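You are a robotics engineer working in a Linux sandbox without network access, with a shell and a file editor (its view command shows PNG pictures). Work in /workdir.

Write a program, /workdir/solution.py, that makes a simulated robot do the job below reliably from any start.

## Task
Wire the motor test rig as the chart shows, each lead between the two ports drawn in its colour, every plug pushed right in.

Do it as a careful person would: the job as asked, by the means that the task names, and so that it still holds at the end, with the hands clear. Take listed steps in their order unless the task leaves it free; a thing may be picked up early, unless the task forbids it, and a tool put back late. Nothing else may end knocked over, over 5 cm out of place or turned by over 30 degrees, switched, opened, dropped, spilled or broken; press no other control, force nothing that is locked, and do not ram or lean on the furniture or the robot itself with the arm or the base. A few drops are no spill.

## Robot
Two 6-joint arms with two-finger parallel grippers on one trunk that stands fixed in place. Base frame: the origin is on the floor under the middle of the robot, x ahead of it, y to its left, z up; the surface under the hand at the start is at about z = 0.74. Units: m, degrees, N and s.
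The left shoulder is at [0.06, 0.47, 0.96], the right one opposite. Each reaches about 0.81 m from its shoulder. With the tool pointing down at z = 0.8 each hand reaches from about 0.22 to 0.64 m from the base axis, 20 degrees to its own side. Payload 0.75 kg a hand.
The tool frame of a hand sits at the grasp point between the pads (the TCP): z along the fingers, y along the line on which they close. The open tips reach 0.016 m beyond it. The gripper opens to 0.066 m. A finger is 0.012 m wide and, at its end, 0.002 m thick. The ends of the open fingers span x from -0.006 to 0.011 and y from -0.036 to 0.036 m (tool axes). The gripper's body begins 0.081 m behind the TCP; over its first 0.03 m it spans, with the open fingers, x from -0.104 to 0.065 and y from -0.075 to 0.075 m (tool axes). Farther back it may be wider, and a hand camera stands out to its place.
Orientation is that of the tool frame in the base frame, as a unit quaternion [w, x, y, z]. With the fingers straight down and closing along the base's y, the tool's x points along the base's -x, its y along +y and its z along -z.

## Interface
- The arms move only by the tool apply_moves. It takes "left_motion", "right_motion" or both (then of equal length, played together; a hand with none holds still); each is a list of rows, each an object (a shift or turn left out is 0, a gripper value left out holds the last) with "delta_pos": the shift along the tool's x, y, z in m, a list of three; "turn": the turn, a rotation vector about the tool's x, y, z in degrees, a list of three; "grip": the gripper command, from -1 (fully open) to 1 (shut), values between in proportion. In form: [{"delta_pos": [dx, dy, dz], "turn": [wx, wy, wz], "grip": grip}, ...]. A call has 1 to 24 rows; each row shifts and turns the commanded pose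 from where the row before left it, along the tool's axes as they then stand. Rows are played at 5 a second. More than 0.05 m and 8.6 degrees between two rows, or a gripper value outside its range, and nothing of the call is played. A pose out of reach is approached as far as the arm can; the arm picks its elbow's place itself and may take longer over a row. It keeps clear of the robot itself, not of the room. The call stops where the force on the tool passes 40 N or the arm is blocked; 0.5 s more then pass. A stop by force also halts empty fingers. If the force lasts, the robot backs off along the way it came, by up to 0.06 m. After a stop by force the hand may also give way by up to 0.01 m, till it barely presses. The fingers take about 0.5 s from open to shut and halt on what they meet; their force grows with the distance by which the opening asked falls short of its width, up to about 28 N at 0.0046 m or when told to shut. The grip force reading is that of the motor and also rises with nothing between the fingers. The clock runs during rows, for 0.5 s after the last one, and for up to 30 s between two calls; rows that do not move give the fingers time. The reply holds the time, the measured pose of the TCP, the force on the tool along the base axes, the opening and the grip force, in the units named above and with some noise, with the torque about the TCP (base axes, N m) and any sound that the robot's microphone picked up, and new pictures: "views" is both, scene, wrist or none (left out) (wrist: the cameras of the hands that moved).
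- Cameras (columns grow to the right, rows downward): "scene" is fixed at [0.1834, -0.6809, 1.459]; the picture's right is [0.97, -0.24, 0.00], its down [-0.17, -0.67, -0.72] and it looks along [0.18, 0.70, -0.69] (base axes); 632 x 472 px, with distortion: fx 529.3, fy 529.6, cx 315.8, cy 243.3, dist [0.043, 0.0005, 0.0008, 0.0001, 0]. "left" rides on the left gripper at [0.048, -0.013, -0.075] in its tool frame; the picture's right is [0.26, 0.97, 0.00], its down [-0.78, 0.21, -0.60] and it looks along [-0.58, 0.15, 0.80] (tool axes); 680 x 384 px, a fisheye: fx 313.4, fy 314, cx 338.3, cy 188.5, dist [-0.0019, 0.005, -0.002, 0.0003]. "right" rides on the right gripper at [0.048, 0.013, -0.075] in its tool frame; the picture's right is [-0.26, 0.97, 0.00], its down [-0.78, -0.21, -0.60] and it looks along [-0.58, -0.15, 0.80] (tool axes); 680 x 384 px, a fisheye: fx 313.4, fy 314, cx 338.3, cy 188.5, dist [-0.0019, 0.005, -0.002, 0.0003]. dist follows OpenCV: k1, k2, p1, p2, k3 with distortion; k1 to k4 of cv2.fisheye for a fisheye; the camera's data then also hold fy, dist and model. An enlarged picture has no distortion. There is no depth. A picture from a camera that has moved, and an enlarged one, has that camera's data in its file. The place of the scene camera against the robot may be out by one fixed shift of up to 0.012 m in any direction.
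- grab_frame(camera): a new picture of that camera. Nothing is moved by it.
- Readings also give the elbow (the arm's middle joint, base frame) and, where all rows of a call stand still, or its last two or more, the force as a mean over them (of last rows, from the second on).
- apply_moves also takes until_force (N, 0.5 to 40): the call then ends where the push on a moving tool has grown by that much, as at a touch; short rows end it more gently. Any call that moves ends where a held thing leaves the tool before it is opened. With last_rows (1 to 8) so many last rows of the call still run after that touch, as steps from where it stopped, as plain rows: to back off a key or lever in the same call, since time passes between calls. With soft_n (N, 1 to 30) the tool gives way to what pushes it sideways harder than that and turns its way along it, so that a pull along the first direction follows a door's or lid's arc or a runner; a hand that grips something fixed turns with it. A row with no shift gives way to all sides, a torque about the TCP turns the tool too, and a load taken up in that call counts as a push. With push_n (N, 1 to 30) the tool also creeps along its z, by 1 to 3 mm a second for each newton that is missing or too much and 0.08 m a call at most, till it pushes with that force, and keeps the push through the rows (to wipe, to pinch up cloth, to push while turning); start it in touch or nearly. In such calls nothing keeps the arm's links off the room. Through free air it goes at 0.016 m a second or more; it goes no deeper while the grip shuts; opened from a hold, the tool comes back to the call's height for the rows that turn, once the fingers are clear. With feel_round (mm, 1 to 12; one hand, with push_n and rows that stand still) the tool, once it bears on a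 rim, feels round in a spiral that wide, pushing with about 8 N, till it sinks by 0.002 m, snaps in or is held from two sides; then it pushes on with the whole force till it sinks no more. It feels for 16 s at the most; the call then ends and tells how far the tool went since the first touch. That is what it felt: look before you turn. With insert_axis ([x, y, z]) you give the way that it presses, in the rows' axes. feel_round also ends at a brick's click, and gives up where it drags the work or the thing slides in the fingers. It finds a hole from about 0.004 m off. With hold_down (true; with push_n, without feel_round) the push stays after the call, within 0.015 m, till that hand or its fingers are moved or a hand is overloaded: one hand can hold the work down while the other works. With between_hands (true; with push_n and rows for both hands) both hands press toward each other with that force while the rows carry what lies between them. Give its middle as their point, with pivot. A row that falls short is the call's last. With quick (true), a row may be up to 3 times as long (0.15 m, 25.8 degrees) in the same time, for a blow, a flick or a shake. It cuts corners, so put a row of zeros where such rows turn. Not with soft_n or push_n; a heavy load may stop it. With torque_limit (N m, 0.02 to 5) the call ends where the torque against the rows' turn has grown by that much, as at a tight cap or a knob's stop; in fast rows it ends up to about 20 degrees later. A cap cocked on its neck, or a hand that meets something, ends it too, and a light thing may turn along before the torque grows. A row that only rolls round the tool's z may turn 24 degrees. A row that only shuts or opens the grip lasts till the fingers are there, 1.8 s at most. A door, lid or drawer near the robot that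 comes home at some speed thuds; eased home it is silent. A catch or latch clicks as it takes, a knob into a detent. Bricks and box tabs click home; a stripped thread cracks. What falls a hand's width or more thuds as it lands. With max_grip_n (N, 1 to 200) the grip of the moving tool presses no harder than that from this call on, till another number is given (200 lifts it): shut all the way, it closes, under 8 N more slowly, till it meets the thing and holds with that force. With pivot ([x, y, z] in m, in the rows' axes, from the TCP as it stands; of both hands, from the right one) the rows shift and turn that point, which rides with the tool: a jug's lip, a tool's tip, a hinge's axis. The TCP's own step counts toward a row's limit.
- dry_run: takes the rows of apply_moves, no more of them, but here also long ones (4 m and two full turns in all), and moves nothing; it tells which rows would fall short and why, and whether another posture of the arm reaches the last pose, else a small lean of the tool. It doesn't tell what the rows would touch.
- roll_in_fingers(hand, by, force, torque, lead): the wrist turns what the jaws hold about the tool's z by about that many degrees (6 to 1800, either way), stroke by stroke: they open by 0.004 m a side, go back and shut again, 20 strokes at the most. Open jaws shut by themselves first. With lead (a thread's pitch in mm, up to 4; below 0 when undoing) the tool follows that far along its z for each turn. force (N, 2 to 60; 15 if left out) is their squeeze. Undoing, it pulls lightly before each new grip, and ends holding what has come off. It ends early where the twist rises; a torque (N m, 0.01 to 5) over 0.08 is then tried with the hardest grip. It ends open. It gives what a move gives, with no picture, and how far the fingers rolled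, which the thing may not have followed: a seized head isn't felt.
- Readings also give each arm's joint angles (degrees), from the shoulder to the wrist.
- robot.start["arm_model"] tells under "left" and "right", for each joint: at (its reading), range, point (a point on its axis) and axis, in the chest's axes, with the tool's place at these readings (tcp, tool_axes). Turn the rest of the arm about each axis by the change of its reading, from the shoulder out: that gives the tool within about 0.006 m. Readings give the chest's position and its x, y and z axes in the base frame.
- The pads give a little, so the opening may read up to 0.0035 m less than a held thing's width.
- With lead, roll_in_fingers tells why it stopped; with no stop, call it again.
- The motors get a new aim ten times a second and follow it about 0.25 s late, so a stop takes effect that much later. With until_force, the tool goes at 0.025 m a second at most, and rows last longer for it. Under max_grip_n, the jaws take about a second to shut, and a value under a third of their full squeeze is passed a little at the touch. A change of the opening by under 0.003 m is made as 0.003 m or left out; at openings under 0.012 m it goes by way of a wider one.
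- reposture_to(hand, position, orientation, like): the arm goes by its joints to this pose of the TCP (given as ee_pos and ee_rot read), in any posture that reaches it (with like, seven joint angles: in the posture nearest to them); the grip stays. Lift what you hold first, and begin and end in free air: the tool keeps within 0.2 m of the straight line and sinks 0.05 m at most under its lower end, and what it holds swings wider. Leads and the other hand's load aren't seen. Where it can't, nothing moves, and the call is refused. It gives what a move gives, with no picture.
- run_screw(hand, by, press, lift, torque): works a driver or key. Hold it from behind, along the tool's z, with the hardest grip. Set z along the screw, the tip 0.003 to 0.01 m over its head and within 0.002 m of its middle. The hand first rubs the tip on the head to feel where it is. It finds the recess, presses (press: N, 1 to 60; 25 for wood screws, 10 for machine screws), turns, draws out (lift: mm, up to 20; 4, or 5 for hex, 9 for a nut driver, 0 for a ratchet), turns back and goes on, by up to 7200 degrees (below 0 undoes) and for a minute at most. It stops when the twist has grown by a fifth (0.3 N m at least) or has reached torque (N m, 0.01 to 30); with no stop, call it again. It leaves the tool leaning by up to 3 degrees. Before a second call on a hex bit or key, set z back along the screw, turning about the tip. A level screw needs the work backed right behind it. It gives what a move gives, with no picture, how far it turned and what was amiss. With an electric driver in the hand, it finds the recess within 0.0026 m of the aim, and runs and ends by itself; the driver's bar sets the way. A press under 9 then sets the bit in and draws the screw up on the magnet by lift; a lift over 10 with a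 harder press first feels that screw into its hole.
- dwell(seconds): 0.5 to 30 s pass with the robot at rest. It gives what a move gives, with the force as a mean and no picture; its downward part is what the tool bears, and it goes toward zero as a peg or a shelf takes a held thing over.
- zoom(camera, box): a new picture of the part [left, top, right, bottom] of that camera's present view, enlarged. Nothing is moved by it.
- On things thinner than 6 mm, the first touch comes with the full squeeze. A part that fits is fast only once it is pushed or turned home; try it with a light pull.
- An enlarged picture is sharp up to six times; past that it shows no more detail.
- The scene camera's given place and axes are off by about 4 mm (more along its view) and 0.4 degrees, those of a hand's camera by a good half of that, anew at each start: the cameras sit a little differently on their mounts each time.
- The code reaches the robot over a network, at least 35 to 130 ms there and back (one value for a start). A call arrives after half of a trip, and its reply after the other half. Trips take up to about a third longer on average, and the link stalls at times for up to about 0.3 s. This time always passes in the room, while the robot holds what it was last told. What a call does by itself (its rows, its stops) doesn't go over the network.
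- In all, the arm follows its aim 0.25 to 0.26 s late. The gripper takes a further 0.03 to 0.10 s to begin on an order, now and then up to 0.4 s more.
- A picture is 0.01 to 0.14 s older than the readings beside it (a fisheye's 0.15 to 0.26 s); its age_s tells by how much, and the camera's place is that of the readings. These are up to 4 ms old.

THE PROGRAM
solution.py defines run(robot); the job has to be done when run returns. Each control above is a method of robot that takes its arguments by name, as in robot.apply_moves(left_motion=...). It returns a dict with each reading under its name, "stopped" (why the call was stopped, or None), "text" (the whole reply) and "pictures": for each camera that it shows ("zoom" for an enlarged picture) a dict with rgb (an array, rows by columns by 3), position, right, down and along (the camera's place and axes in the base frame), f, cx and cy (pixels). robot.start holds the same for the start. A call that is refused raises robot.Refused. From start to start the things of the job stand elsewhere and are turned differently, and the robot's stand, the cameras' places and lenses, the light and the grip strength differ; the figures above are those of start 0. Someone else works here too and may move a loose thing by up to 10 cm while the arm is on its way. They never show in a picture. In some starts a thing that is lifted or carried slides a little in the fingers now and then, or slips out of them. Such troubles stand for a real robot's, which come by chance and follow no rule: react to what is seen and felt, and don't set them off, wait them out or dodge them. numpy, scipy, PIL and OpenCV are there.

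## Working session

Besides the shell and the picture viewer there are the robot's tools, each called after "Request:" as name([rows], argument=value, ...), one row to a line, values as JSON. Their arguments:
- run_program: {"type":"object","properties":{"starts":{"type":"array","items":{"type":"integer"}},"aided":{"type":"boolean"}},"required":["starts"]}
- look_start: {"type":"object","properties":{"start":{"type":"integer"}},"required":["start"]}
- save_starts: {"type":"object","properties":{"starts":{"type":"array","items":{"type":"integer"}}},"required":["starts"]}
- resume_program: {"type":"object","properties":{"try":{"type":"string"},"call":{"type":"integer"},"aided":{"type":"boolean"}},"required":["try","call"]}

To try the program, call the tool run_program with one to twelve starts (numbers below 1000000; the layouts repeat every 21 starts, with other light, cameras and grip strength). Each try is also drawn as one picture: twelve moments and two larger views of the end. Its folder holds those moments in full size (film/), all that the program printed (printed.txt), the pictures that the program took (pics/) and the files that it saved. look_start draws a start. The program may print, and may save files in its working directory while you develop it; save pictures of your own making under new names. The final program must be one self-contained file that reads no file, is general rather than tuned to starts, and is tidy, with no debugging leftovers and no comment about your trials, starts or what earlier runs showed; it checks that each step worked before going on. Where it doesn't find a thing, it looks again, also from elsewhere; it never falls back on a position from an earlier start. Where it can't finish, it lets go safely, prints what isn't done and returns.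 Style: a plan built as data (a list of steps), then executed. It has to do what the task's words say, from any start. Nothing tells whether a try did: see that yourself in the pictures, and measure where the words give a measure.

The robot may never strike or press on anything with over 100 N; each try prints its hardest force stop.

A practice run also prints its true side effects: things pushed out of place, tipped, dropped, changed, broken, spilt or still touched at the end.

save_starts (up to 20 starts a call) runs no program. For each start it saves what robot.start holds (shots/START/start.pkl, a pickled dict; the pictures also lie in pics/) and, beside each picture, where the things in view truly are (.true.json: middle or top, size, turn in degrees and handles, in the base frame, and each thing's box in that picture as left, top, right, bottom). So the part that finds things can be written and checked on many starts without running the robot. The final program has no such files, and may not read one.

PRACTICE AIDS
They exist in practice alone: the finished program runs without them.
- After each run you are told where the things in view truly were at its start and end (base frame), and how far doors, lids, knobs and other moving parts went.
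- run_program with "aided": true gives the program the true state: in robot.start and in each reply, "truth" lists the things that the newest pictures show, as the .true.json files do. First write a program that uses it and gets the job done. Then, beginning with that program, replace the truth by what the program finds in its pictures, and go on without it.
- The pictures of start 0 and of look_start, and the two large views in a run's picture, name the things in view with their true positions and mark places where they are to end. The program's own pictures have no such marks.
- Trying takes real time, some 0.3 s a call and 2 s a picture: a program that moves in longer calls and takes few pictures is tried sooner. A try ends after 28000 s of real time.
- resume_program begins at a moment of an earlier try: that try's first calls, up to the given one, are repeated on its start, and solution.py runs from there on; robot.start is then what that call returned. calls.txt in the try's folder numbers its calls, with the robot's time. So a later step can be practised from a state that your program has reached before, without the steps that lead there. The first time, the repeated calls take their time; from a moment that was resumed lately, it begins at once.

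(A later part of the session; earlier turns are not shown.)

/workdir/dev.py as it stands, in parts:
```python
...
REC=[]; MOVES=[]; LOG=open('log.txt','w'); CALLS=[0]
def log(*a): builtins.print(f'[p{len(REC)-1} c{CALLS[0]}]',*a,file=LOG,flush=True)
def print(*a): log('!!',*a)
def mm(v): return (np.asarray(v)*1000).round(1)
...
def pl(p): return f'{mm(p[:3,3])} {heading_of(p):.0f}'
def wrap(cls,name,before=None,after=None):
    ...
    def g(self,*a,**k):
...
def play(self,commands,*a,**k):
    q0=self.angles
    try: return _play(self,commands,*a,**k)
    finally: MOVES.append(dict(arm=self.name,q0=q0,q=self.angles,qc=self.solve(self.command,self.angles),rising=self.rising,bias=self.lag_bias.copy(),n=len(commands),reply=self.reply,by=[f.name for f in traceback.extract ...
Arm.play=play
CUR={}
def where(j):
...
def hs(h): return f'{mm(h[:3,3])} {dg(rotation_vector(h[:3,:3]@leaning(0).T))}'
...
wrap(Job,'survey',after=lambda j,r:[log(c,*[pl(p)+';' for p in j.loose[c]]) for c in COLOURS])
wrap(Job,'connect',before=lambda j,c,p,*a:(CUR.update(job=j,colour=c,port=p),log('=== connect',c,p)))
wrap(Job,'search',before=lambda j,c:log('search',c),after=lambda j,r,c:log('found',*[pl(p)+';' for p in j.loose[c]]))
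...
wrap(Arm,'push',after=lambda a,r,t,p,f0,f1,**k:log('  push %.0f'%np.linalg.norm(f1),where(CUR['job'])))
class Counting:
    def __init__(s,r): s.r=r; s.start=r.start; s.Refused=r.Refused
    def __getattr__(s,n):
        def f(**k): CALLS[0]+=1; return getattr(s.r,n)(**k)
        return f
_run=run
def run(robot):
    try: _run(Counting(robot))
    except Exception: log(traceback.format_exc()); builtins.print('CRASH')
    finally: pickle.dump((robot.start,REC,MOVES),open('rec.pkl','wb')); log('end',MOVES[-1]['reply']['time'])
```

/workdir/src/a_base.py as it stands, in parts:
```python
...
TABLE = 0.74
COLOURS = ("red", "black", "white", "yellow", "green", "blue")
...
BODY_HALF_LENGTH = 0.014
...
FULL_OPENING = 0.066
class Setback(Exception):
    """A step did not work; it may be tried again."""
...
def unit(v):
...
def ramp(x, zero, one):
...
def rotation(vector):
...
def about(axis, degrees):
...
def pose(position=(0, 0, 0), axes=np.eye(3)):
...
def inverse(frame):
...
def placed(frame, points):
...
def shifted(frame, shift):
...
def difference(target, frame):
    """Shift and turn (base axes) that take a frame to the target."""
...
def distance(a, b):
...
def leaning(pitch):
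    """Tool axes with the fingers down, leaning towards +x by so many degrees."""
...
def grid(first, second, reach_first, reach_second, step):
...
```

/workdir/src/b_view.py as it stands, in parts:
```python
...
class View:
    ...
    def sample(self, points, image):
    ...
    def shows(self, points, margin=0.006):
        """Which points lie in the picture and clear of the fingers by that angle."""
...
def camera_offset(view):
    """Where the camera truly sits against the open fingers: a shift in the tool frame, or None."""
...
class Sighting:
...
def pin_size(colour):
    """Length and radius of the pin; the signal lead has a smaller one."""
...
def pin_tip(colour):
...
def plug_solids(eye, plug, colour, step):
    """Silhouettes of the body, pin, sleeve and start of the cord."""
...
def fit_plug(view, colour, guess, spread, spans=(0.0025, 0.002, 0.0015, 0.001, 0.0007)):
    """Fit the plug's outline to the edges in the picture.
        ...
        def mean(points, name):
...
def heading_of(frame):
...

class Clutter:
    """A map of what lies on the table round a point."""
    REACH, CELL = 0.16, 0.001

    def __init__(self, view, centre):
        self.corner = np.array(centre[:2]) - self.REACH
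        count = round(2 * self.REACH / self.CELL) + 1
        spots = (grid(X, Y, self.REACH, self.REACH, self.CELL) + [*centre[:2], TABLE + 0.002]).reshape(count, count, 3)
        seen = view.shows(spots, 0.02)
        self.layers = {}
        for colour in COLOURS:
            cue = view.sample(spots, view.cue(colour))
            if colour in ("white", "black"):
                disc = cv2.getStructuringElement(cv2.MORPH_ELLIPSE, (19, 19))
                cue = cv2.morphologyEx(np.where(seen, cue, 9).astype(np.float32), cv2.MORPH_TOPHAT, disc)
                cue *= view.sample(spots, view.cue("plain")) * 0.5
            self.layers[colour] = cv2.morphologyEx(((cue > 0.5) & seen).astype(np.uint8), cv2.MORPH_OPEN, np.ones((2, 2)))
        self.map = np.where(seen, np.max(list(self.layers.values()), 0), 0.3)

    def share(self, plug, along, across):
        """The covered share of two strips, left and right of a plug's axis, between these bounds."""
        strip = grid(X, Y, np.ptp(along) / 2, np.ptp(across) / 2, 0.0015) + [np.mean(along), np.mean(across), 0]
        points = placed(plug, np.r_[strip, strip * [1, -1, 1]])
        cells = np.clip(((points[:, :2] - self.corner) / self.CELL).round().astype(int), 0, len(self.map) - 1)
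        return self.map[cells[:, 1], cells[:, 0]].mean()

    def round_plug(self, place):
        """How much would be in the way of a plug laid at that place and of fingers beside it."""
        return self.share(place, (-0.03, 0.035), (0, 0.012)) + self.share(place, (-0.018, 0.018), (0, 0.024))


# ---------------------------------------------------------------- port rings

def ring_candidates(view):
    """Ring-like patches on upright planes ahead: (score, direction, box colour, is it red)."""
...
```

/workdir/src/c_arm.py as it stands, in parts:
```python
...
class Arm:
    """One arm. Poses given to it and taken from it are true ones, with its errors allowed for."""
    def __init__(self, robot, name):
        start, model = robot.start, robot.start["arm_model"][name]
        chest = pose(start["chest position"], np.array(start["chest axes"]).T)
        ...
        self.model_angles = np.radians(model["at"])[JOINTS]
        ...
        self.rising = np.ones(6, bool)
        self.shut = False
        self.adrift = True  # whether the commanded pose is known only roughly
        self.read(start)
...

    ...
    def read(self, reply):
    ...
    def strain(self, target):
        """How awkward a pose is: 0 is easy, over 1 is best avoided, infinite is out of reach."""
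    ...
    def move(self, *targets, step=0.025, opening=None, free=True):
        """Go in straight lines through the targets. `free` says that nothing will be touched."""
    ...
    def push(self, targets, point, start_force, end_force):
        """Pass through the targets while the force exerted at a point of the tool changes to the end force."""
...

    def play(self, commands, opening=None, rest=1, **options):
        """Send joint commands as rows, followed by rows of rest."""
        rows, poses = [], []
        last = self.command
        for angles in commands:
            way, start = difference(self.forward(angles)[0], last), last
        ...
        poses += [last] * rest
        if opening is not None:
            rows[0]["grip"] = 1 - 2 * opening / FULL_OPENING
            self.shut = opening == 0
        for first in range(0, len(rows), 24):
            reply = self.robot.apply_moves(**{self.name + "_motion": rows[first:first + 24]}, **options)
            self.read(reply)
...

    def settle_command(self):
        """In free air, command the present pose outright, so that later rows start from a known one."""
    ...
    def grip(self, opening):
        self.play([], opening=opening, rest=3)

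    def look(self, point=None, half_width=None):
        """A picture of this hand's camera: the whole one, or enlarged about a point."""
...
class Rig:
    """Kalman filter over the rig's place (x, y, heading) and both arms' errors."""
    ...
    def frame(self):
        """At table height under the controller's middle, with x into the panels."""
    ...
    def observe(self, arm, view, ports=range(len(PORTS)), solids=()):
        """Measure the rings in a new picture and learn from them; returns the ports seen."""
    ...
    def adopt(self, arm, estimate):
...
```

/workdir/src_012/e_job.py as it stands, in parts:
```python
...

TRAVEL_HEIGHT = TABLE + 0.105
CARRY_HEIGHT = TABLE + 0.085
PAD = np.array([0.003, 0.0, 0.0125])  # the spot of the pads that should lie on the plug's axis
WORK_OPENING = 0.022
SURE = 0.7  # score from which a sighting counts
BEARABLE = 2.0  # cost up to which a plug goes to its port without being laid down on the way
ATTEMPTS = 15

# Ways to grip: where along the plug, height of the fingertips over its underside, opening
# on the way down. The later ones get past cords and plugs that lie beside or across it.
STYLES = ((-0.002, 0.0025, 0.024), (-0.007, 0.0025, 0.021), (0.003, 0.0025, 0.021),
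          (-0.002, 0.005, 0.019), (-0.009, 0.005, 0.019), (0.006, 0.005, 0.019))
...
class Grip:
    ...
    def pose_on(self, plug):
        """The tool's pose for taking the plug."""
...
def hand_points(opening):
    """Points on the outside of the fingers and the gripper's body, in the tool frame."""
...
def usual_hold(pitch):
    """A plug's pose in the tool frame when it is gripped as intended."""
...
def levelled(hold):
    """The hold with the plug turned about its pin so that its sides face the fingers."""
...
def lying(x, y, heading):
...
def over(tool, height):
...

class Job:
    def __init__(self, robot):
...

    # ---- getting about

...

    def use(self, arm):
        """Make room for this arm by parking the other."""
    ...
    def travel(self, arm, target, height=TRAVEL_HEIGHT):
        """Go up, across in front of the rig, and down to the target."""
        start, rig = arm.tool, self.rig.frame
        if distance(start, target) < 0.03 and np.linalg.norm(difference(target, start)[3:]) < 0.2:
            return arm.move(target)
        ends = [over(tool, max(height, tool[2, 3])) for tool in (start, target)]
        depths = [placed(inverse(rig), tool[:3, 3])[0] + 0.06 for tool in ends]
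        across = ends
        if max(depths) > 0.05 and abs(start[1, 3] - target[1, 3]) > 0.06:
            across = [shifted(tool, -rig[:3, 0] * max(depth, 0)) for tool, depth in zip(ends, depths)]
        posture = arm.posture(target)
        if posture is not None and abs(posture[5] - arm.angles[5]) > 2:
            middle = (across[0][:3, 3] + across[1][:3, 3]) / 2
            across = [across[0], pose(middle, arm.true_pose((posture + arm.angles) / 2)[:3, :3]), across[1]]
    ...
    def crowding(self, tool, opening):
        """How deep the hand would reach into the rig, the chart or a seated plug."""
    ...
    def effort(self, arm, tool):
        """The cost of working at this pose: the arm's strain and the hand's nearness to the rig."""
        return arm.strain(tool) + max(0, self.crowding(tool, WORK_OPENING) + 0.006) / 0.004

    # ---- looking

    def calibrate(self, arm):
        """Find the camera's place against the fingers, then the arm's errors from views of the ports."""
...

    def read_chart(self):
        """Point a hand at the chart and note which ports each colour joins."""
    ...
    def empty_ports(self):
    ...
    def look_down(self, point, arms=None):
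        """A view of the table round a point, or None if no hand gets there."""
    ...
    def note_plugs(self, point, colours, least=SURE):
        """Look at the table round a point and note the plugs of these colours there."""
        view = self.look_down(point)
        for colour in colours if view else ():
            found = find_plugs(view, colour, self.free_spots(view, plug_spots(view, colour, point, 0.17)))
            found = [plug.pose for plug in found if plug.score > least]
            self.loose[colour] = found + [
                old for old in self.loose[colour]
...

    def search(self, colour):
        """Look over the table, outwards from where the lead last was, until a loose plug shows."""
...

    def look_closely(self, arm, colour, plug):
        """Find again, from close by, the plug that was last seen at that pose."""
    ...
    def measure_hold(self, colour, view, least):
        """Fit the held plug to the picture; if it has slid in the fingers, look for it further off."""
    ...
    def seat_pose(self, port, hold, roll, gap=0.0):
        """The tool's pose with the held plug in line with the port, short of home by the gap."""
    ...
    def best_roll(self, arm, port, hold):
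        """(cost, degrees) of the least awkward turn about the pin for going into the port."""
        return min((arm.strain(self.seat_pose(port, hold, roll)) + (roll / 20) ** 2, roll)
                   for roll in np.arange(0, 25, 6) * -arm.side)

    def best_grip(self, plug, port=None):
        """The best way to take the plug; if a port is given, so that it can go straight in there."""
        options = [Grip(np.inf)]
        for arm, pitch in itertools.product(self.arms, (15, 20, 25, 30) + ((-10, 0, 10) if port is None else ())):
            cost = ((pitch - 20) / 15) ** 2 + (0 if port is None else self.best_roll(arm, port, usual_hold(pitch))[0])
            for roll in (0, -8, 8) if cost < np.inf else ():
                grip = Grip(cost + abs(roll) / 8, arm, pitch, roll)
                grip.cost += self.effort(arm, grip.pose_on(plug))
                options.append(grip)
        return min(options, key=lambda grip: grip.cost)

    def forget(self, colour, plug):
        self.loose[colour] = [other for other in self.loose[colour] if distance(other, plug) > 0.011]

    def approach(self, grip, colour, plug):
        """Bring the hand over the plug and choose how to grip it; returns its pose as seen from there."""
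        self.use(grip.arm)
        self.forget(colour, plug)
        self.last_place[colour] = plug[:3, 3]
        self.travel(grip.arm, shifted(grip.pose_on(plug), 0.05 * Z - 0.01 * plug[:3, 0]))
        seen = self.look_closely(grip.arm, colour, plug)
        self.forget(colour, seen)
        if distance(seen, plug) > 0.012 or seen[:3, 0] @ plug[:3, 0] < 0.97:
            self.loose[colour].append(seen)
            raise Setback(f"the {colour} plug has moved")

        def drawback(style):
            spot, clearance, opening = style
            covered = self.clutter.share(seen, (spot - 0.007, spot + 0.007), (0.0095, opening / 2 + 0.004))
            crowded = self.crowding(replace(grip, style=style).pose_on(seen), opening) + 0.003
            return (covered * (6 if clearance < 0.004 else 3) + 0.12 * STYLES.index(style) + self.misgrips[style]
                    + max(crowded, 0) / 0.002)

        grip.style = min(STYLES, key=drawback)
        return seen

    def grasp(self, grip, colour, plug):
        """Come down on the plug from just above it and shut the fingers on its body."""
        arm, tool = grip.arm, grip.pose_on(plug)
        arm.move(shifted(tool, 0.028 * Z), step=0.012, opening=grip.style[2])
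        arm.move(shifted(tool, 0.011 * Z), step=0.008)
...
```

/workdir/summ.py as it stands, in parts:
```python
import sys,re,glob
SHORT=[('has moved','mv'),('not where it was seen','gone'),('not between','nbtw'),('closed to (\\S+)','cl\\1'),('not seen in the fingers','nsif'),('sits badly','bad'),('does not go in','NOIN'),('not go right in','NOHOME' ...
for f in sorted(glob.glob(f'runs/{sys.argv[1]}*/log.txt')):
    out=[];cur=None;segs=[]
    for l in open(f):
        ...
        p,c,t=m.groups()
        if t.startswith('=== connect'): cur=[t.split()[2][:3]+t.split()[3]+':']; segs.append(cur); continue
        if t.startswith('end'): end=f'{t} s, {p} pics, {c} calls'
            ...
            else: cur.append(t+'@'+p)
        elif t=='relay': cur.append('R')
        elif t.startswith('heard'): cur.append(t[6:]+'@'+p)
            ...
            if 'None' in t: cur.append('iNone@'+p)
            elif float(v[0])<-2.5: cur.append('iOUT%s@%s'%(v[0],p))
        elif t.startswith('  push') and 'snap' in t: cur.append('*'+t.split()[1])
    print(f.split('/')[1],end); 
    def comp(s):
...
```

```bash
cd /workdir && python3 - <<'E'
def sub(f,a,b):
    s=open(f).read(); assert s.count(a)==1,(f,a,s.count(a)); open(f,'w').write(s.replace(a,b))
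def cut(f,a,b,new):
    s=open(f).read(); i=s.index(a); j=s.index(b,i) if b else len(s); open(f,'w').write(s[:i]+new+s[j:])
A,B,C,J='src/a_base.py','src/b_view.py','src/c_arm.py','src/e_job.py'
cut(B,'class Clutter:','# ---------------------------------------------------------------- port rings','''class Clutter:
    """A map of the cords and plugs that lie on the table round a point."""
    REACH, CELL = 0.16, 0.001

    def __init__(self, view, centre, colours=COLOURS):
        self.middle = np.array(centre[:2])
        count = round(2 * self.REACH / self.CELL) + 1
        spots = (grid(X, Y, self.REACH, self.REACH, self.CELL) + [*self.middle, TABLE + 0.002]).reshape(count, count, 3)
        seen = view.shows(spots, 0.02)
        things = np.zeros((count, count), bool)
        for colour in colours:
            cue = view.sample(spots, view.cue(colour))
            if colour in ("white", "black"):
                disc = cv2.getStructuringElement(cv2.MORPH_ELLIPSE, (19, 19))
                ridge = cv2.morphologyEx(np.where(seen, cue, 9).astype(np.float32), cv2.MORPH_TOPHAT, disc)
                usual = cv2.medianBlur(np.clip(128 + 25 * cue, 0, 255).astype(np.uint8), 41) / 25 - 128 / 25
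                cue = 0.55 * np.minimum(ridge, cue - usual) * view.sample(spots, view.cue("plain"))
            things |= cue > 0.5
        self.map = np.where(seen, cv2.morphologyEx(things.astype(np.uint8), cv2.MORPH_OPEN, np.ones((2, 2))), 0.15)

    def share(self, plug, along, across):
        """The covered share of two strips, left and right of a plug's axis, between these bounds."""
        strip = grid(X, Y, np.ptp(along) / 2, np.ptp(across) / 2, 0.0015) + [np.mean(along), np.mean(across), 0]
        points = placed(plug, np.r_[strip, strip * [1, -1, 1]])
        cells = ((points[:, :2] - self.middle + self.REACH) / self.CELL).round().astype(int)
        cells = np.clip(cells, 0, len(self.map) - 1)
        return self.map[cells[:, 1], cells[:, 0]].mean()

    def round_plug(self, place):
        """How much would be in the way of a plug laid at about that place and of fingers beside it."""
        return self.share(place, (-0.02, 0.024), (0, 0.021)) + self.share(place, (-0.036, 0.04), (0, 0.039))


''')
sub(C,'''        rows, poses = [], []
        last = self.command
''','''        rows, poses, last = [], [], self.command
        if opening is not None:
            rows, poses = [{"grip": 1 - 2 * opening / FULL_OPENING}], [last]
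''')
sub(C,'''        if opening is not None:
            rows[0]["grip"] = 1 - 2 * opening / FULL_OPENING
            self.shut = opening == 0
''','')
sub(C,'''        self.shut = False
''','')
sub(C,'''"""Send joint commands as rows, followed by rows of rest."""''','''"""Set the fingers' opening, then send joint commands as rows, followed by rows of rest."""''')
sub(C,"opening=None, rest=1, **options):","opening=None, rest=1):")
sub(C,"rows[first:first + 24]}, **options)","rows[first:first + 24]})")
sub(C,"self.play([], opening=opening, rest=3)","self.play([], opening=opening, rest=2)")

cut(J,'TRAVEL_HEIGHT =','# Ways to grip','''TRAVEL_HEIGHT = TABLE + 0.105
CARRY_HEIGHT = TABLE + 0.085
HOIST_HEIGHT = TABLE + 0.42  # a lead that is held here hangs clear of the table
PAD = np.array([0.003, 0.0, 0.0125])  # the spot of the pads that should lie on the plug's axis
WORK_OPENING = 0.022
SURE = 0.7  # score from which a sighting counts
BEARABLE = 2.0  # cost up to which a plug goes to its port without being laid down on the way
ATTEMPTS = 24

''')
cut(J,'class Job:','    # ---- getting about','''def hanging(arm, place, height):
    """A pose in which the arm reaches far while a lead hangs from its fingers."""
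    x, y = np.clip(place[0], 0.3, 0.4), arm.side * max(arm.side * place[1], -0.05)
    far = ramp(arm.side * y, 0.08, -0.04)
    return pose([x - 0.04 * far * ramp(x, 0.3, 0.4), y, height], about(Z, -35 * arm.side) @ leaning(33 + 22 * far))


class Job:
    def __init__(self, robot):
        self.robot = robot
        self.arms = Arm(robot, "left"), Arm(robot, "right")
        self.rig = Rig(self.arms)
        self.wiring = {}  # colour -> its two ports
        self.loose = {colour: [] for colour in COLOURS}  # poses of the plugs seen on the table
        self.last_place = {}  # colour -> where to begin a search
        self.seated = set()  # ports whose plug is right in
        self.doubtful = set()  # ports in which there may be a plug that is not right in
        self.working = None
        self.hold = None  # pose of the plug in the working hand, in the tool frame
        self.clutter = None  # round the place that was last looked at
        self.tried = []  # place and style of each grip so far on the present lead
        self.undisturbed = set()  # ports that have been checked since a plug was last handled

''')
sub(J,'''        if distance(start, target) < 0.03 and np.linalg.norm(difference(target, start)[3:]) < 0.2:
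            return arm.move(target)
        ends = [over(tool, max(height, tool[2, 3])) for tool in (start, target)]
''','''        ends = [over(tool, max(height, tool[2, 3])) for tool in (start, target)]
        if arm.adrift:
            arm.move(ends[0], step=0.012)
            arm.settle_command()
            start = ends[0]
        if distance(start, target) < 0.03 and np.linalg.norm(difference(target, start)[3:]) < 0.2:
            return arm.move(target)
''')
sub(J,'''        return arm.strain(tool) + max(0, self.crowding(tool, WORK_OPENING) + 0.006) / 0.004
''','''        crowding = self.crowding(tool, WORK_OPENING)
        return np.inf if crowding > 0 else arm.strain(tool) + max(0, crowding + 0.006) / 0.003
''')
cut(J,'    def calibrate(self, arm):','    def read_chart','''    def find_camera(self, arm):
        """Find where the hand's camera truly sits against the fingers."""
        self.use(arm)
        for y in (0.34, 0.26, 0.42, 0.18, 0.5):
            self.travel(arm, pose([0.34, y * arm.side, TABLE + 0.12], leaning(-10)))
            shift = camera_offset(arm.look(placed(arm.tool, [0, 0, 0.005]), 0.052))
            if shift is not None:
                arm.mount = shifted(arm.given_mount, shift)
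                return
        raise Setback(f"the {arm.name} camera does not show its fingers clearly")

    def calibrate(self, arm):
        """Learn the rig's place and the arm's errors from one view of all ports and some near ones."""
        before = self.rig.state.copy(), self.rig.covariance.copy()
        for y, yaw in ((0.06, 0), (0.16, -15), (0.04, 15), (0.25, 0), (0.1, -5)):
            self.travel(arm, pose([0.33, y * arm.side, TABLE + 0.18], about(Z, yaw * arm.side) @ leaning(32)))
            if len(self.rig.observe(arm, arm.look())) >= 7:
                counts = []
                for back, aside, height, turn, pitch in NEAR_VIEWS:
                    place = [self.rig.state[0] - back, aside * arm.side, TABLE + height]
                    self.travel(arm, pose(place, about(Z, turn * arm.side) @ leaning(pitch)))
                    counts.append(len(self.rig.observe(arm, arm.look())))
                if sorted(counts)[1] >= 3:
                    return
            self.rig.adopt(arm, np.r_[before[0], np.zeros(6)])
            self.rig.covariance = before[1]
        raise Setback(f"the {arm.name} camera does not find the ports")

''')
sub(J,'''# Ways to grip''','''# Views of the ports: distance from the panels, to the arm's own side, over the table; yaw and pitch.
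NEAR_VIEWS = ((0.16, 0.12, 0.16, -10, 26), (0.15, 0.2, 0.15, -20, 20), (0.11, 0.14, 0.11, -35, 20),
              (0.1, 0.08, 0.11, 20, 25))

# Ways to grip''')
sub(J,'''        view = self.look_down(point)
        for colour in colours if view else ():
''','''        view = self.look_down(point)
        if view and len(colours) == 1:
            self.clutter = Clutter(view, point)
        for colour in colours if view else ():
''')
cut(J,'    def search(self, colour):','    def look_closely','''    def search(self, colour, radius=np.inf):
        """Look over the table, outwards from where the lead last was, until a loose plug shows."""
        face, middle = self.rig.state[:2]
        start = self.last_place.get(colour, np.array([face - 0.1, middle]))[:2]
        if self.loose[colour]:
            start = np.mean([plug[:2, 3] for plug in self.loose[colour]], 0)
        points = [(face - back, y) for back in (0.07, 0.19) for y in np.arange(-0.56, 0.7, 0.14)]
        points += [(face + 0.05, middle + y) for y in (0.42, -0.35)]
        points = sorted((point for point in points if np.linalg.norm(point - start) < radius),
                        key=lambda point: np.linalg.norm(point - start))
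        for least, count in ((SURE, 2), (SURE - 0.15, len(points))):
            for point in [(np.clip(start[0], 0.3, face - 0.07), start[1])] + points[:count]:
                self.note_plugs(point, [colour], least)
                if self.loose[colour]:
                    return

''')
sub(J,'''        return min((arm.strain(self.seat_pose(port, hold, roll)) + (roll / 20) ** 2, roll)
                   for roll in np.arange(0, 25, 6) * -arm.side)
''','''        return min((self.effort(arm, self.seat_pose(port, hold, roll)) + (roll / 20) ** 2, roll)
                   for roll in np.arange(0, 25, 6) * -arm.side)

    def server(self, port):
        """The best grip for a plug that is in the port."""
        options = [(self.best_roll(arm, port, usual_hold(20)), arm) for arm in self.arms]
        return min((Grip(cost, arm, roll=roll) for (cost, roll), arm in options), key=lambda grip: grip.cost)
''')
cut(J,'    def best_grip(self, plug, port=None):',None,'''    def best_grip(self, plug, port=None):
        """The best way to take the plug; if a port is given, so that it can go straight in there."""
        options = [Grip(np.inf)]
        least = 0 if port is None else self.server(port).cost
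        for arm, pitch in itertools.product(self.arms, (15, 20, 25, 30) + ((-10, 0, 10) if port is None else ())):
            cost = ((pitch - 20) / 15) ** 2 + (0 if port is None else self.best_roll(arm, port, usual_hold(pitch))[0])
            for roll in (0, -8, 8) if cost < np.inf else ():
                grip = Grip(cost - least + abs(roll) / 8, arm, pitch, roll)
                grip.cost += self.effort(arm, grip.pose_on(plug))
                options.append(grip)
        return min(options, key=lambda grip: grip.cost)

    def best_style(self, grip, plug):
        """(drawback, style) of the style of grip that is least hindered and has not been tried there."""
        def drawback(style):
            spot, clearance, opening = style
            covered = self.clutter.share(plug, (spot - 0.007, spot + 0.007), (0.0095, opening / 2 + 0.004))
            crowded = self.crowding(replace(grip, style=style).pose_on(plug), opening) + 0.003
            repeats = sum(0.3 + (style == other) for place, other in self.tried if distance(place, plug) < 0.008)
            return (covered * (6 if clearance < 0.004 else 3) + 0.15 * STYLES.index(style) + repeats
                    + max(crowded, 0) / 0.002)

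        return min((drawback(style), style) for style in STYLES)

    def forget(self, colour, plug):
        self.loose[colour] = [other for other in self.loose[colour] if distance(other, plug) > 0.011]

    def approach(self, grip, colour, plug):
        """Bring the hand over the plug and choose how to grip it; returns its pose as seen from there."""
        self.use(grip.arm)
        self.forget(colour, plug)
        self.last_place[colour] = plug[:3, 3]
        above = shifted(grip.pose_on(plug), 0.05 * Z - 0.01 * plug[:3, 0])
        while self.crowding(above, FULL_OPENING) > -0.006:
            above = shifted(above, [-0.004, 0, 0.006])
        self.travel(grip.arm, above)
        try:
            seen = self.look_closely(grip.arm, colour, plug)
        except Setback:
            self.tried.append((plug, None))
            raise
        self.forget(colour, seen)
        if distance(seen, plug) > 0.012 or seen[:3, 0] @ plug[:3, 0] < 0.97:
            self.loose[colour].append(seen)
            raise Setback(f"the {colour} plug has moved")
        grip.style = self.best_style(grip, seen)[1]
        self.tried.append((seen, grip.style))
        return seen

    def grasp(self, grip, colour, plug):
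        """Come down on the plug from just above it and shut the fingers on its body."""
        arm, tool = grip.arm, grip.pose_on(plug)
        self.undisturbed.clear()
        arm.move(shifted(tool, 0.028 * Z), step=0.012, opening=grip.style[2])
        arm.move(shifted(tool, 0.011 * Z), step=0.008)
        between = fit_plug(arm.look(plug[:3, 3], 0.036), colour, plug, (0.003, 0.003, 0.002, 0.1, 0.05, 0.06),
                           (0.004, 0.003, 0.002, 0.001, 0.0007))
        if between.score < 0.4:
            raise Setback(f"the {colour} plug is not between the fingers")
        tool = grip.pose_on(between.pose)
        for _ in range(2):
            arm.move(tool, step=0.005, free=False)
            if distance(tool, arm.tool) < 0.0018:
                break
        arm.grip(0)
        if not 0.0085 < arm.opening < 0.0125:
            raise Setback(f"the fingers closed to {arm.opening * 1000:.1f} mm on the {colour} plug")
        hold = inverse(arm.tool) @ between.pose
        self.hold = pose(hold[:3, 3] * [1, 0, 1], rotation(Y * np.arctan2(hold[2, 0], -hold[0, 0])) @ leaning(0))

    def pick(self, grip, colour, plug):
        """Take the plug off the table, drawing it out backwards if a cord may lie over its pin."""
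        arm, plug = grip.arm, self.approach(grip, colour, plug)
        self.grasp(grip, colour, plug)
        way = [shifted(arm.tool, 0.004 * Z)]
        if self.clutter.share(plug, (0.004, 0.03), (0.0095, 0.016)) > 0.1:
            drawn = shifted(way[0], -0.04 * unit(plug[:3, 0] * [1, 1, 0]))
            way += [drawn] if self.effort(arm, drawn) < 2 else []
        arm.move(*way, over(way[-1], TABLE + 0.055), step=0.01)
        self.measure_hold(colour, arm.look(placed(arm.tool, self.hold[:3, 3]), 0.034), 0.55)

    def release(self, arm):
        """Open the fingers and lift the hand clear."""
        self.hold = None
        clear = shifted(arm.tool, 0.022 * (Z - arm.tool[:3, 2]))
        arm.move(clear, step=0.011, opening=max(WORK_OPENING, arm.opening + 0.004))
        while self.crowding(clear, FULL_OPENING) > -0.003:
            clear = shifted(clear, [-0.004, 0, 0.006])
        if distance(clear, arm.tool) > 0.006:
            arm.move(clear)
        arm.grip(FULL_OPENING)

    def lay_down(self, arm, colour, place):
        tool = place @ inverse(levelled(self.hold))
        tool = shifted(tool, Z * max(0, TABLE + 0.002 - placed(tool, hand_points(WORK_OPENING))[:, 2].min()))
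        self.travel(arm, shifted(tool, 0.02 * Z), CARRY_HEIGHT)
        arm.move(tool, step=0.006, free=False)
        self.release(arm)
        self.loose[colour].append(place)

    def clear_place(self, clutter, reach, headings, cost_of):
        """The best place for a plug near the middle of a map; `cost_of` rates it for the arms."""
        places = [lying(*(clutter.middle + spot[:2]), heading) for spot in grid(X, Y, *reach, 0.0125)
                  for heading in headings]
        costs = [12 * clutter.round_plug(place) + 4 * np.linalg.norm(place[:2, 3] - clutter.middle)
                 + abs(heading_of(place)) / 90 + 4 * ramp(place[0, 3] - self.rig.state[0], -0.13, -0.05)
                 for place in places]
        best_cost, best = np.inf, None
        for i in np.argsort(costs):
            if costs[i] < best_cost:
                cost = costs[i] + cost_of(places[i])
                if cost < best_cost:
                    best_cost, best = cost, places[i]
        if best is None:
            raise Setback("there is no place to lay the plug down")
        return best

    def clutter_at(self, arm, y, colour):
        """A new map of the other leads on the table, well in front of the rig."""
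        middle = np.array([max(self.rig.state[0] - 0.18, 0.325), y])
        view = self.look_down(middle, [arm]) or self.look_down(middle)
        return Clutter(view, middle, [other for other in COLOURS if other != colour])

    def landing_for(self, arm, colour, port, taker_port):
        """A clear place for the free plug of a lead whose other plug this arm takes to the port."""
        here, there = (self.rig.port(each)[1, 3] for each in (port, taker_port))
        side, taker = np.sign(there - here), self.server(taker_port).arm
        clutter = self.clutter_at(arm, arm.side * max(arm.side * (here + 0.15 * side), 0), colour)

        def cost_of(place):
            apart = side * (place[1, 3] - here)
            return (self.ease_of_taking(taker, place) + ramp(apart, 0.08, 0) + 9 * ramp(apart, 0.21, 0.3)
                    + 9 * ramp(arm.side * place[1, 3], -0.07, -0.15))

        return self.clear_place(clutter, (0.05, 0.1), [45 * side], cost_of)

    def ease_of_taking(self, arm, place):
        """The cost of gripping a plug that comes to lie at about that place."""
        return self.effort(arm, Grip(0).pose_on(shifted(place, [-0.015, -0.015 * arm.side, 0])))

    def hoist(self, arm, colour, landing, goal):
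        """Lift the held lead clear of all others and lay it on top of them, its free plug at the landing."""
        start = arm.tool[:2, 3]
        self.loose[colour], self.last_place[colour] = [], start
        self.travel(arm, hanging(arm, start, TABLE + 0.24), TABLE + 0.14)
        arm.move(hanging(arm, start, HOIST_HEIGHT), hanging(arm, landing[:2, 3], HOIST_HEIGHT), step=0.022)
        self.last_place[colour] = landing[:2, 3]
        halfway = (landing[:2, 3] + [landing[0, 3], goal[1]]) / 2
        arm.move(hanging(arm, landing[:2, 3], TABLE + 0.34), hanging(arm, halfway, TABLE + 0.22), step=0.018)

    def pass_across(self, grip, colour, plug, taker):
        """Lay the lead out afresh, with its free plug where the taker can grip it."""
        arm = grip.arm
        side = taker.side if taker is not arm else -np.sign(plug[1, 3] - 0.2 * arm.side)
        clutter = self.clutter_at(arm, 0.0 if taker is not arm else 0.2 * arm.side, colour)
        landing = self.clear_place(clutter, (0.05, 0.1), [45 * side], lambda place: self.ease_of_taking(taker, place)
                                   + 9 * ramp(arm.side * place[1, 3], -0.07, -0.15))
        place = self.clear_place(clutter, (0.05, 0.15), [0], lambda place: self.effort(arm, grip.pose_on(place))
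                                 + 9 * ramp(side * (landing[1, 3] - place[1, 3]), 0.12, 0.04))
        self.pick(grip, colour, plug)
        self.hoist(arm, colour, landing, place[:2, 3])
        self.lay_down(arm, colour, place)
        self.loose[colour] = []

    def move_over(self, grip, colour, plug, port):
        """Move the free plug of a half-wired lead to a clear place from which it can go to the port."""
        taker, anchor = self.server(port).arm, self.rig.port(sum(self.wiring[colour]) - port)
        y = 0.0 if taker is not grip.arm else taker.side * max(taker.side * self.rig.port(port)[1, 3], 0.05)
        place = self.clear_place(self.clutter_at(grip.arm, y, colour), (0.05, 0.1), (-30, -15, 0, 15, 30),
                                 lambda place: self.effort(grip.arm, grip.pose_on(place)) / 2
                                 + self.ease_of_taking(taker, place) + 9 * ramp(distance(place, anchor), 0.28, 0.36))
        self.pick(grip, colour, plug)
        self.lay_down(grip.arm, colour, place)

    # ---- plugging in

    def tip_in_port(self, arm, colour, port):
        return placed(inverse(self.rig.port(port)) @ arm.tool @ self.hold, pin_tip(colour))

    def check_hold(self, arm, colour, port):
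        """The turn about the pin with which to go in, provided the plug sits well enough for that."""
        cost, roll = self.best_roll(arm, port, self.hold)
        along, height = placed(inverse(self.hold), PAD)[::2]
        if cost > 4 * BEARABLE or height > 0.005 or not -0.0115 < along < 0.008:
            raise Setback(f"the {colour} plug sits badly in the fingers")
        return roll

    def look_at_pin(self, arm, colour, port):
        """Measure the held plug and the port's ring in one picture; returns whether the ring showed."""
        view = arm.look(placed(arm.tool @ self.hold, 0.008 * X), 0.036)
        self.measure_hold(colour, view, 0.35)
        return bool(self.rig.observe(arm, view, [port], plug_solids(view.eye, view.tool @ self.hold, colour, 0.003)))

    def line_up(self, arm, colour, port, roll):
        """Bring the pin's tip to just before the middle of the port, by sight."""
        sightings = 0
        for gap in (0.014, 0.006) + (0.003,) * 6:
            arm.move(self.seat_pose(port, self.hold, roll, pin_size(colour)[0] + gap), step=0.006)
            sightings += self.look_at_pin(arm, colour, port)
            self.check_hold(arm, colour, port)
            miss = np.linalg.norm(self.tip_in_port(arm, colour, port)[1:])
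            if gap < 0.01 and sightings > 1 and miss < 0.0016 - 0.15 * gap:
                return
        raise Setback(f"the {colour} plug cannot be lined up")

    def rock(self, arm, colour, port, roll, forces, sound):
        """Push along the pin, or pull, rocking it a little so that it does not bind, until the sound comes."""
        axis, tip = self.rig.frame[:3, 0], placed(self.hold, pin_tip(colour))
        pivot = self.rig.port(port) @ pose(0.005 * X)
        seat = inverse(pivot) @ self.seat_pose(port, self.hold, roll, 0.002)
        turns = [about(about(X, 45 * i) @ Y, 1.7) for i in range(11)] + [np.eye(3)]
        for before, force in zip(forces, forces[1:]):
            arm.push([pivot @ pose(axes=turn) @ seat for turn in turns], tip, before * axis, force * axis)
            heard = sound in arm.heard
            if heard:
                break
        arm.push([arm.tool], tip, force * axis, 0 * axis)
        return heard

    def push_home(self, arm, colour, port, roll):
        """Push until the plug snaps in, and let go; it is checked by sight afterwards."""
        self.rock(arm, colour, port, roll, (3, 13, 16, 16, 19, 22), "snap")
        self.release(arm)

    def plug_in(self, arm, colour, port):
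        roll = self.check_hold(arm, colour, port)
        length, axis = pin_size(colour)[0], self.rig.frame[:3, 0]
        self.travel(arm, self.seat_pose(port, self.hold, roll, length + 0.022), CARRY_HEIGHT)
        for _ in range(3):
            self.line_up(arm, colour, port, roll)
            self.doubtful.add(port)
            arm.push([self.seat_pose(port, self.hold, roll, length - 0.008)], placed(self.hold, pin_tip(colour)),
                     0 * axis, 3 * axis)
            if self.tip_in_port(arm, colour, port)[0] > 0.0038:
                return self.push_home(arm, colour, port, roll)
            self.draw_back(arm, colour, port)
        raise Setback(f"the {colour} plug does not go in")

    def draw_back(self, arm, colour, port):
        """Draw the held plug straight back, clear of the port."""
        depth = self.tip_in_port(arm, colour, port)[0]
        arm.move(shifted(arm.tool, -self.rig.frame[:3, 0] * (depth + 0.016)), step=0.004, free=False)
        self.doubtful.discard(port)

    def inspect(self, colour, port):
        """Look at the port from above: the grip for the plug in it and the plug's pose, or None."""
        grip = self.server(port)
        if grip.arm is not self.working:
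            cost, roll = self.best_roll(self.working, port, usual_hold(20))
            grip = Grip(cost, self.working, roll=roll) if cost < grip.cost + 0.5 else grip
        self.use(grip.arm)
        for back in (0.0, 0.02):
            home = self.rig.port(port) @ pose(-X * BODY_HALF_LENGTH)
            tool = shifted(grip.pose_on(home), 0.04 * Z - (0.012 + back) * X)
            if distance(tool, grip.arm.tool) > 0.018 or grip.arm.adrift:
                self.travel(grip.arm, tool, CARRY_HEIGHT)
            view = grip.arm.look(home[:3, 3], 0.05)
            self.rig.observe(grip.arm, view, self.empty_ports() + [port], plug_solids(view.eye, home, colour, 0.003))
            home = self.rig.port(port) @ pose(-X * BODY_HALF_LENGTH)
            spread = (0.003, 0.0015, 0.0007, 0.2, 0.02, 0.02)
            best = max((fit_plug(view, colour, home @ pose(-X * gap, about(X, roll)), spread)
                        for gap in (0, 0.005, 0.01) for roll in (0, 22, -22, 45)), key=lambda fit: fit.score)
            if best.score > 0.45:
                return grip, best.pose
        return None

    def make_sure(self, colour, port):
        """See whether the port has its plug right in; one that stands out is pushed home."""
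        found = self.inspect(colour, port)
        if found and placed(inverse(self.rig.port(port)), found[1][:3, 3])[0] < -BODY_HALF_LENGTH - 0.002:
            grip, plug = found
            self.grasp(grip, colour, plug)
            return self.push_home(grip.arm, colour, port, grip.roll)
        self.doubtful.discard(port)
        if found:
            self.seated.add(port)
            self.undisturbed.add(port)

    def start_afresh(self, colour, port, open_port):
        """The free plug cannot be had: pull the other one out and lay the whole lead out again."""
        arm = self.server(port).arm
        landing = self.landing_for(arm, colour, port, open_port)
        self.seated.remove(port)
        self.doubtful.add(port)
        found = self.inspect(colour, port)
        if found:
            grip, plug = found
            self.grasp(grip, colour, plug)
            self.rock(grip.arm, colour, port, grip.roll, (0, -10, -14, -18, -22), "pop")
            self.draw_back(grip.arm, colour, port)
            self.lay_out_and_plug_in(grip.arm, colour, port, landing)

    def lay_out_and_plug_in(self, arm, colour, port, landing):
        self.hoist(arm, colour, landing, self.rig.port(port)[:2, 3])
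        self.plug_in(arm, colour, port)

    def recover(self, colour):
        """After a setback, put back what the working hand holds, and lift the hand."""
        arm = self.working
        if self.hold is not None and arm.opening > 0.002:
            port = min(self.wiring[colour], key=lambda port: distance(self.rig.port(port), arm.tool))
            depth, across, up = self.tip_in_port(arm, colour, port)
            if depth > -0.012 and np.hypot(across, up) < 0.02:
                if depth > 0.006:
                    return self.release(arm)
                self.draw_back(arm, colour, port)
            hold = inverse(levelled(self.hold))
            headings = np.unique(np.round(np.linspace(0, heading_of(arm.tool @ self.hold), 4) / 15) * 15)
            self.lay_down(arm, colour, self.clear_place(self.resting_map, (0.075, 0.075), headings,
                                                        lambda place: self.effort(arm, place @ hold)))
        elif arm.opening < FULL_OPENING - 0.004:
            if self.hold is not None:
                self.last_place[colour] = arm.tool[:2, 3]
            self.release(arm)

    def first_end(self, colour):
        """Take a plug of a loose lead into one of its ports, or the lead one stage towards them."""
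        ports = self.wiring[colour]
        self.search(colour)
        plugs = sorted(self.loose[colour], key=lambda plug: -plug[1, 3])
        if not plugs:
            raise Setback(f"no loose {colour} plug is seen")
        options = []
        for plug, port in itertools.product(plugs, ports + (None,)):
            grip = self.best_grip(plug, port)
            if grip.cost < (BEARABLE if port is not None else np.inf):
                left_one = plug is plugs[0] if len(plugs) > 1 else None
                suited = left_one == (port == ports[0] if port is not None else grip.arm.side == 1)
                cost = grip.cost + self.best_style(grip, plug)[0] + 0.5 * (not suited) + 3 * (port is None)
                options.append((cost, grip, plug, port))
        if not options:
            self.loose[colour] = []
            raise Setback(f"the {colour} plugs lie where they cannot be gripped")
        _, grip, plug, port = min(options, key=lambda option: option[0])
        if port is None:
            return self.pass_across(grip, colour, plug, min(map(self.server, ports), key=lambda each: each.cost).arm)
        landing = self.landing_for(grip.arm, colour, port, sum(ports) - port)
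        self.pick(grip, colour, plug)
        self.lay_out_and_plug_in(grip.arm, colour, port, landing)

    def second_end(self, colour, port):
        """Take the free plug of a half-wired lead into the port, or one stage towards it."""
        self.search(colour, 0.2)
        for plug in self.loose[colour]:
            direct, other = self.best_grip(plug, port), self.best_grip(plug)
            if direct.cost < BEARABLE and self.best_style(direct, plug)[0] < 2:
                self.pick(direct, colour, plug)
                return self.plug_in(direct.arm, colour, port)
            if other.cost < 2 * BEARABLE and self.best_style(other, plug)[0] < 2:
                return self.move_over(other, colour, plug, port)
        self.start_afresh(colour, sum(self.wiring[colour]) - port, port)

    def wire(self, colour):
        """See to it that both plugs of the lead are right in their ports."""
        ports, troubled = set(self.wiring[colour]), False
        self.doubtful |= ports & self.seated - self.undisturbed
        self.seated -= self.doubtful
        self.tried = []
        for _ in range(ATTEMPTS):
            try:
                if troubled:
                    self.recover(colour)
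                    troubled = False
                if ports <= self.seated:
                    return
                if ports & self.doubtful:
                    self.make_sure(colour, min(ports & self.doubtful))
                elif ports & self.seated:
                    self.second_end(colour, min(ports - self.seated))
                else:
                    self.first_end(colour)
            except (Setback, self.robot.Refused) as setback:
                print(f"{colour} lead: {setback}")
                troubled = True
        self.recover(colour)
        if not ports <= self.seated:
            raise Setback(f"the {colour} lead is not wired")
''')
sub(J,'''        view = self.look_down(middle, [arm]) or self.look_down(middle)
        return Clutter(view, middle, [other for other in COLOURS if other != colour])
''','''        view = self.look_down(middle, [arm]) or self.look_down(middle)
        self.resting_map = Clutter(view, middle, [other for other in COLOURS if other != colour])
        return self.resting_map
''')
sub(J,'''        if view and len(colours) == 1:
            self.clutter = Clutter(view, point)
''','''        if view and len(colours) == 1:
            self.clutter = self.resting_map = Clutter(view, point)
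''')
sub(J,'''        self.tried = []  # place''','''        self.resting_map = None  # of a place where a held plug could be put back
        self.tried = []  # place''')
E
cat > src/f_plan.py <<'E'
# ---------------------------------------------------------------- the plan

def lead_order(job):
    """The order of the leads in which the fewest loose plugs come to lie under finished leads."""
    def covers(first, later):
        left, right = (job.rig.port(port)[1, 3] for port in job.wiring[first])
        return sum(ramp(max(plug[1, 3] - left, right - plug[1, 3]), 0.04, 0) for plug in job.loose[later]) ** 2

    cover = {pair: covers(*pair) for pair in itertools.permutations(job.wiring, 2)}
    return min(itertools.permutations(job.wiring),
               key=lambda order: sum(cover[pair] for pair in itertools.combinations(order, 2)))


def execute(steps):
    for action, *arguments in steps:
        try:
            action(*arguments)
        except Setback as setback:
            print("Not done:", setback)


def run(robot):
    job = Job(robot)
    left, right = job.arms
    execute([(job.find_camera, right), (job.calibrate, right), (job.find_camera, left), (job.calibrate, left),
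             (job.read_chart,), (job.survey,)])
    wiring = [(job.wire, colour) for colour in lead_order(job)]
    checks = [(job.wire, colour) for colour in sorted(job.wiring, key=job.wiring.get)]
    execute(wiring + 3 * checks + [(job.park, left), (job.park, right)])
E
python3 - <<'E'
s=open('/workdir/dev.py').read()
i=s.index("wrap(Job,'connect'"); j=s.index("class Counting")
s=s[:i]+'''wrap(Job,'wire',before=lambda j,c:(CUR.update(job=j,colour=c),log('=== wire',c)))
wrap(Job,'search',after=lambda j,r,c,*a:log('found',*[pl(p)+';' for p in j.loose[c]]))
wrap(Job,'pick',before=lambda j,g,c,p:log('pick',g.arm.name,g.pitch,g.roll,round(g.cost,1),pl(p)),after=lambda j,r,g,c,p:log(' hold',hs(j.hold),g.arm.opening,'%.2f'%max(f[5] for f in REC[-1]['fits'])))
wrap(Job,'grasp',before=lambda j,g,c,p:log(' style',STYLES.index(g.style)) if g.style!=STYLES[0] else 0)
wrap(Job,'inspect',after=lambda j,r,c,p:log(' inspect',r and mm(placed(inverse(j.rig.port(p)),r[1][:3,3])+X*.014),'%.2f'%max(f[5] for f in REC[-1]['fits']),'port',p,REC[-1]['seen']))
wrap(Job,'pass_across',before=lambda j,*a:log('pass_across'))
wrap(Job,'move_over',before=lambda j,*a:log('move_over'))
wrap(Job,'start_afresh',before=lambda j,*a:log('start_afresh'))
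wrap(Job,'hoist',before=lambda j,a,c,l,g:log('hoist',a.name,pl(l),mm(g)))
wrap(Job,'plug_in',before=lambda j,a,c,p:(CUR.update(port=p),log('plug_in',p)))
wrap(Job,'rock',before=lambda j,a,c,p,*r:CUR.update(port=p),after=lambda j,r,*a:None if r else log('silent'))
wrap(Job,'lay_down',before=lambda j,a,c,p:log('lay_down',pl(p)))
wrap(Job,'line_up',after=lambda j,r,*a:log(' lined',where(j),hs(j.hold),'%.2f'%max(f[5] for f in REC[-1]['fits']),REC[-1]['seen']))
wrap(Arm,'push',after=lambda a,r,t,p,f0,f1,**k:log('  push %.0f'%np.linalg.norm(f1),where(CUR['job'])))
class Cap(Exception): pass
'''+s[j:].replace("def f(**k): CALLS[0]+=1; return getattr(s.r,n)(**k)","""def f(**k):
            CALLS[0]+=1
            if CALLS[0]>1100: raise Cap()
            return getattr(s.r,n)(**k)""")
s=s.replace("    finally: pickle.dump(","    finally:\n        j=CUR.get('job'); builtins.print('seated',j and sorted(j.seated)); log('seated',j and len(j.seated)); cv2.imwrite('end.png',robot.zoom(camera='scene',box=[120,80,600,440])['pictures']['zoom']['rgb'][:,:,::-1])\n        pickle.dump(")
open('/workdir/dev.py','w').write(s)
s=open('/workdir/summ.py').read()
s=s.replace("if t.startswith('=== connect'): cur=[t.split()[2][:3]+t.split()[3]+':']","if t.startswith('seated'): seated=t\n        if t.startswith('=== wire'): cur=[t.split()[2][:3]+':']")
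s=s.replace("elif t=='relay': cur.append('R')","elif t in('pass_across','move_over','start_afresh','silent'): cur.append({'p':'P','m':'M'}.get(t[0],t[-6:].upper())+'@'+p)\n        elif t.startswith(' style'): cur.append('s'+t[-1])")
s=s.replace("float(v[0])<-2.5","float(v[0])<-2").replace("print(f.split('/')[1],end); ","print(f.split('/')[1],end,seated)").replace("out=[];cur=None","seated=end='?';out=[];cur=None").replace("('is not in','FAILED')","('not wired','FAILED'),('be lined','NOLINE')")
open('/workdir/summ.py','w').write(s)
E
./build.sh dev.py; python3 -m pyflakes solution.py 2>/dev/null | head
```

```text
1739 solution.py
```

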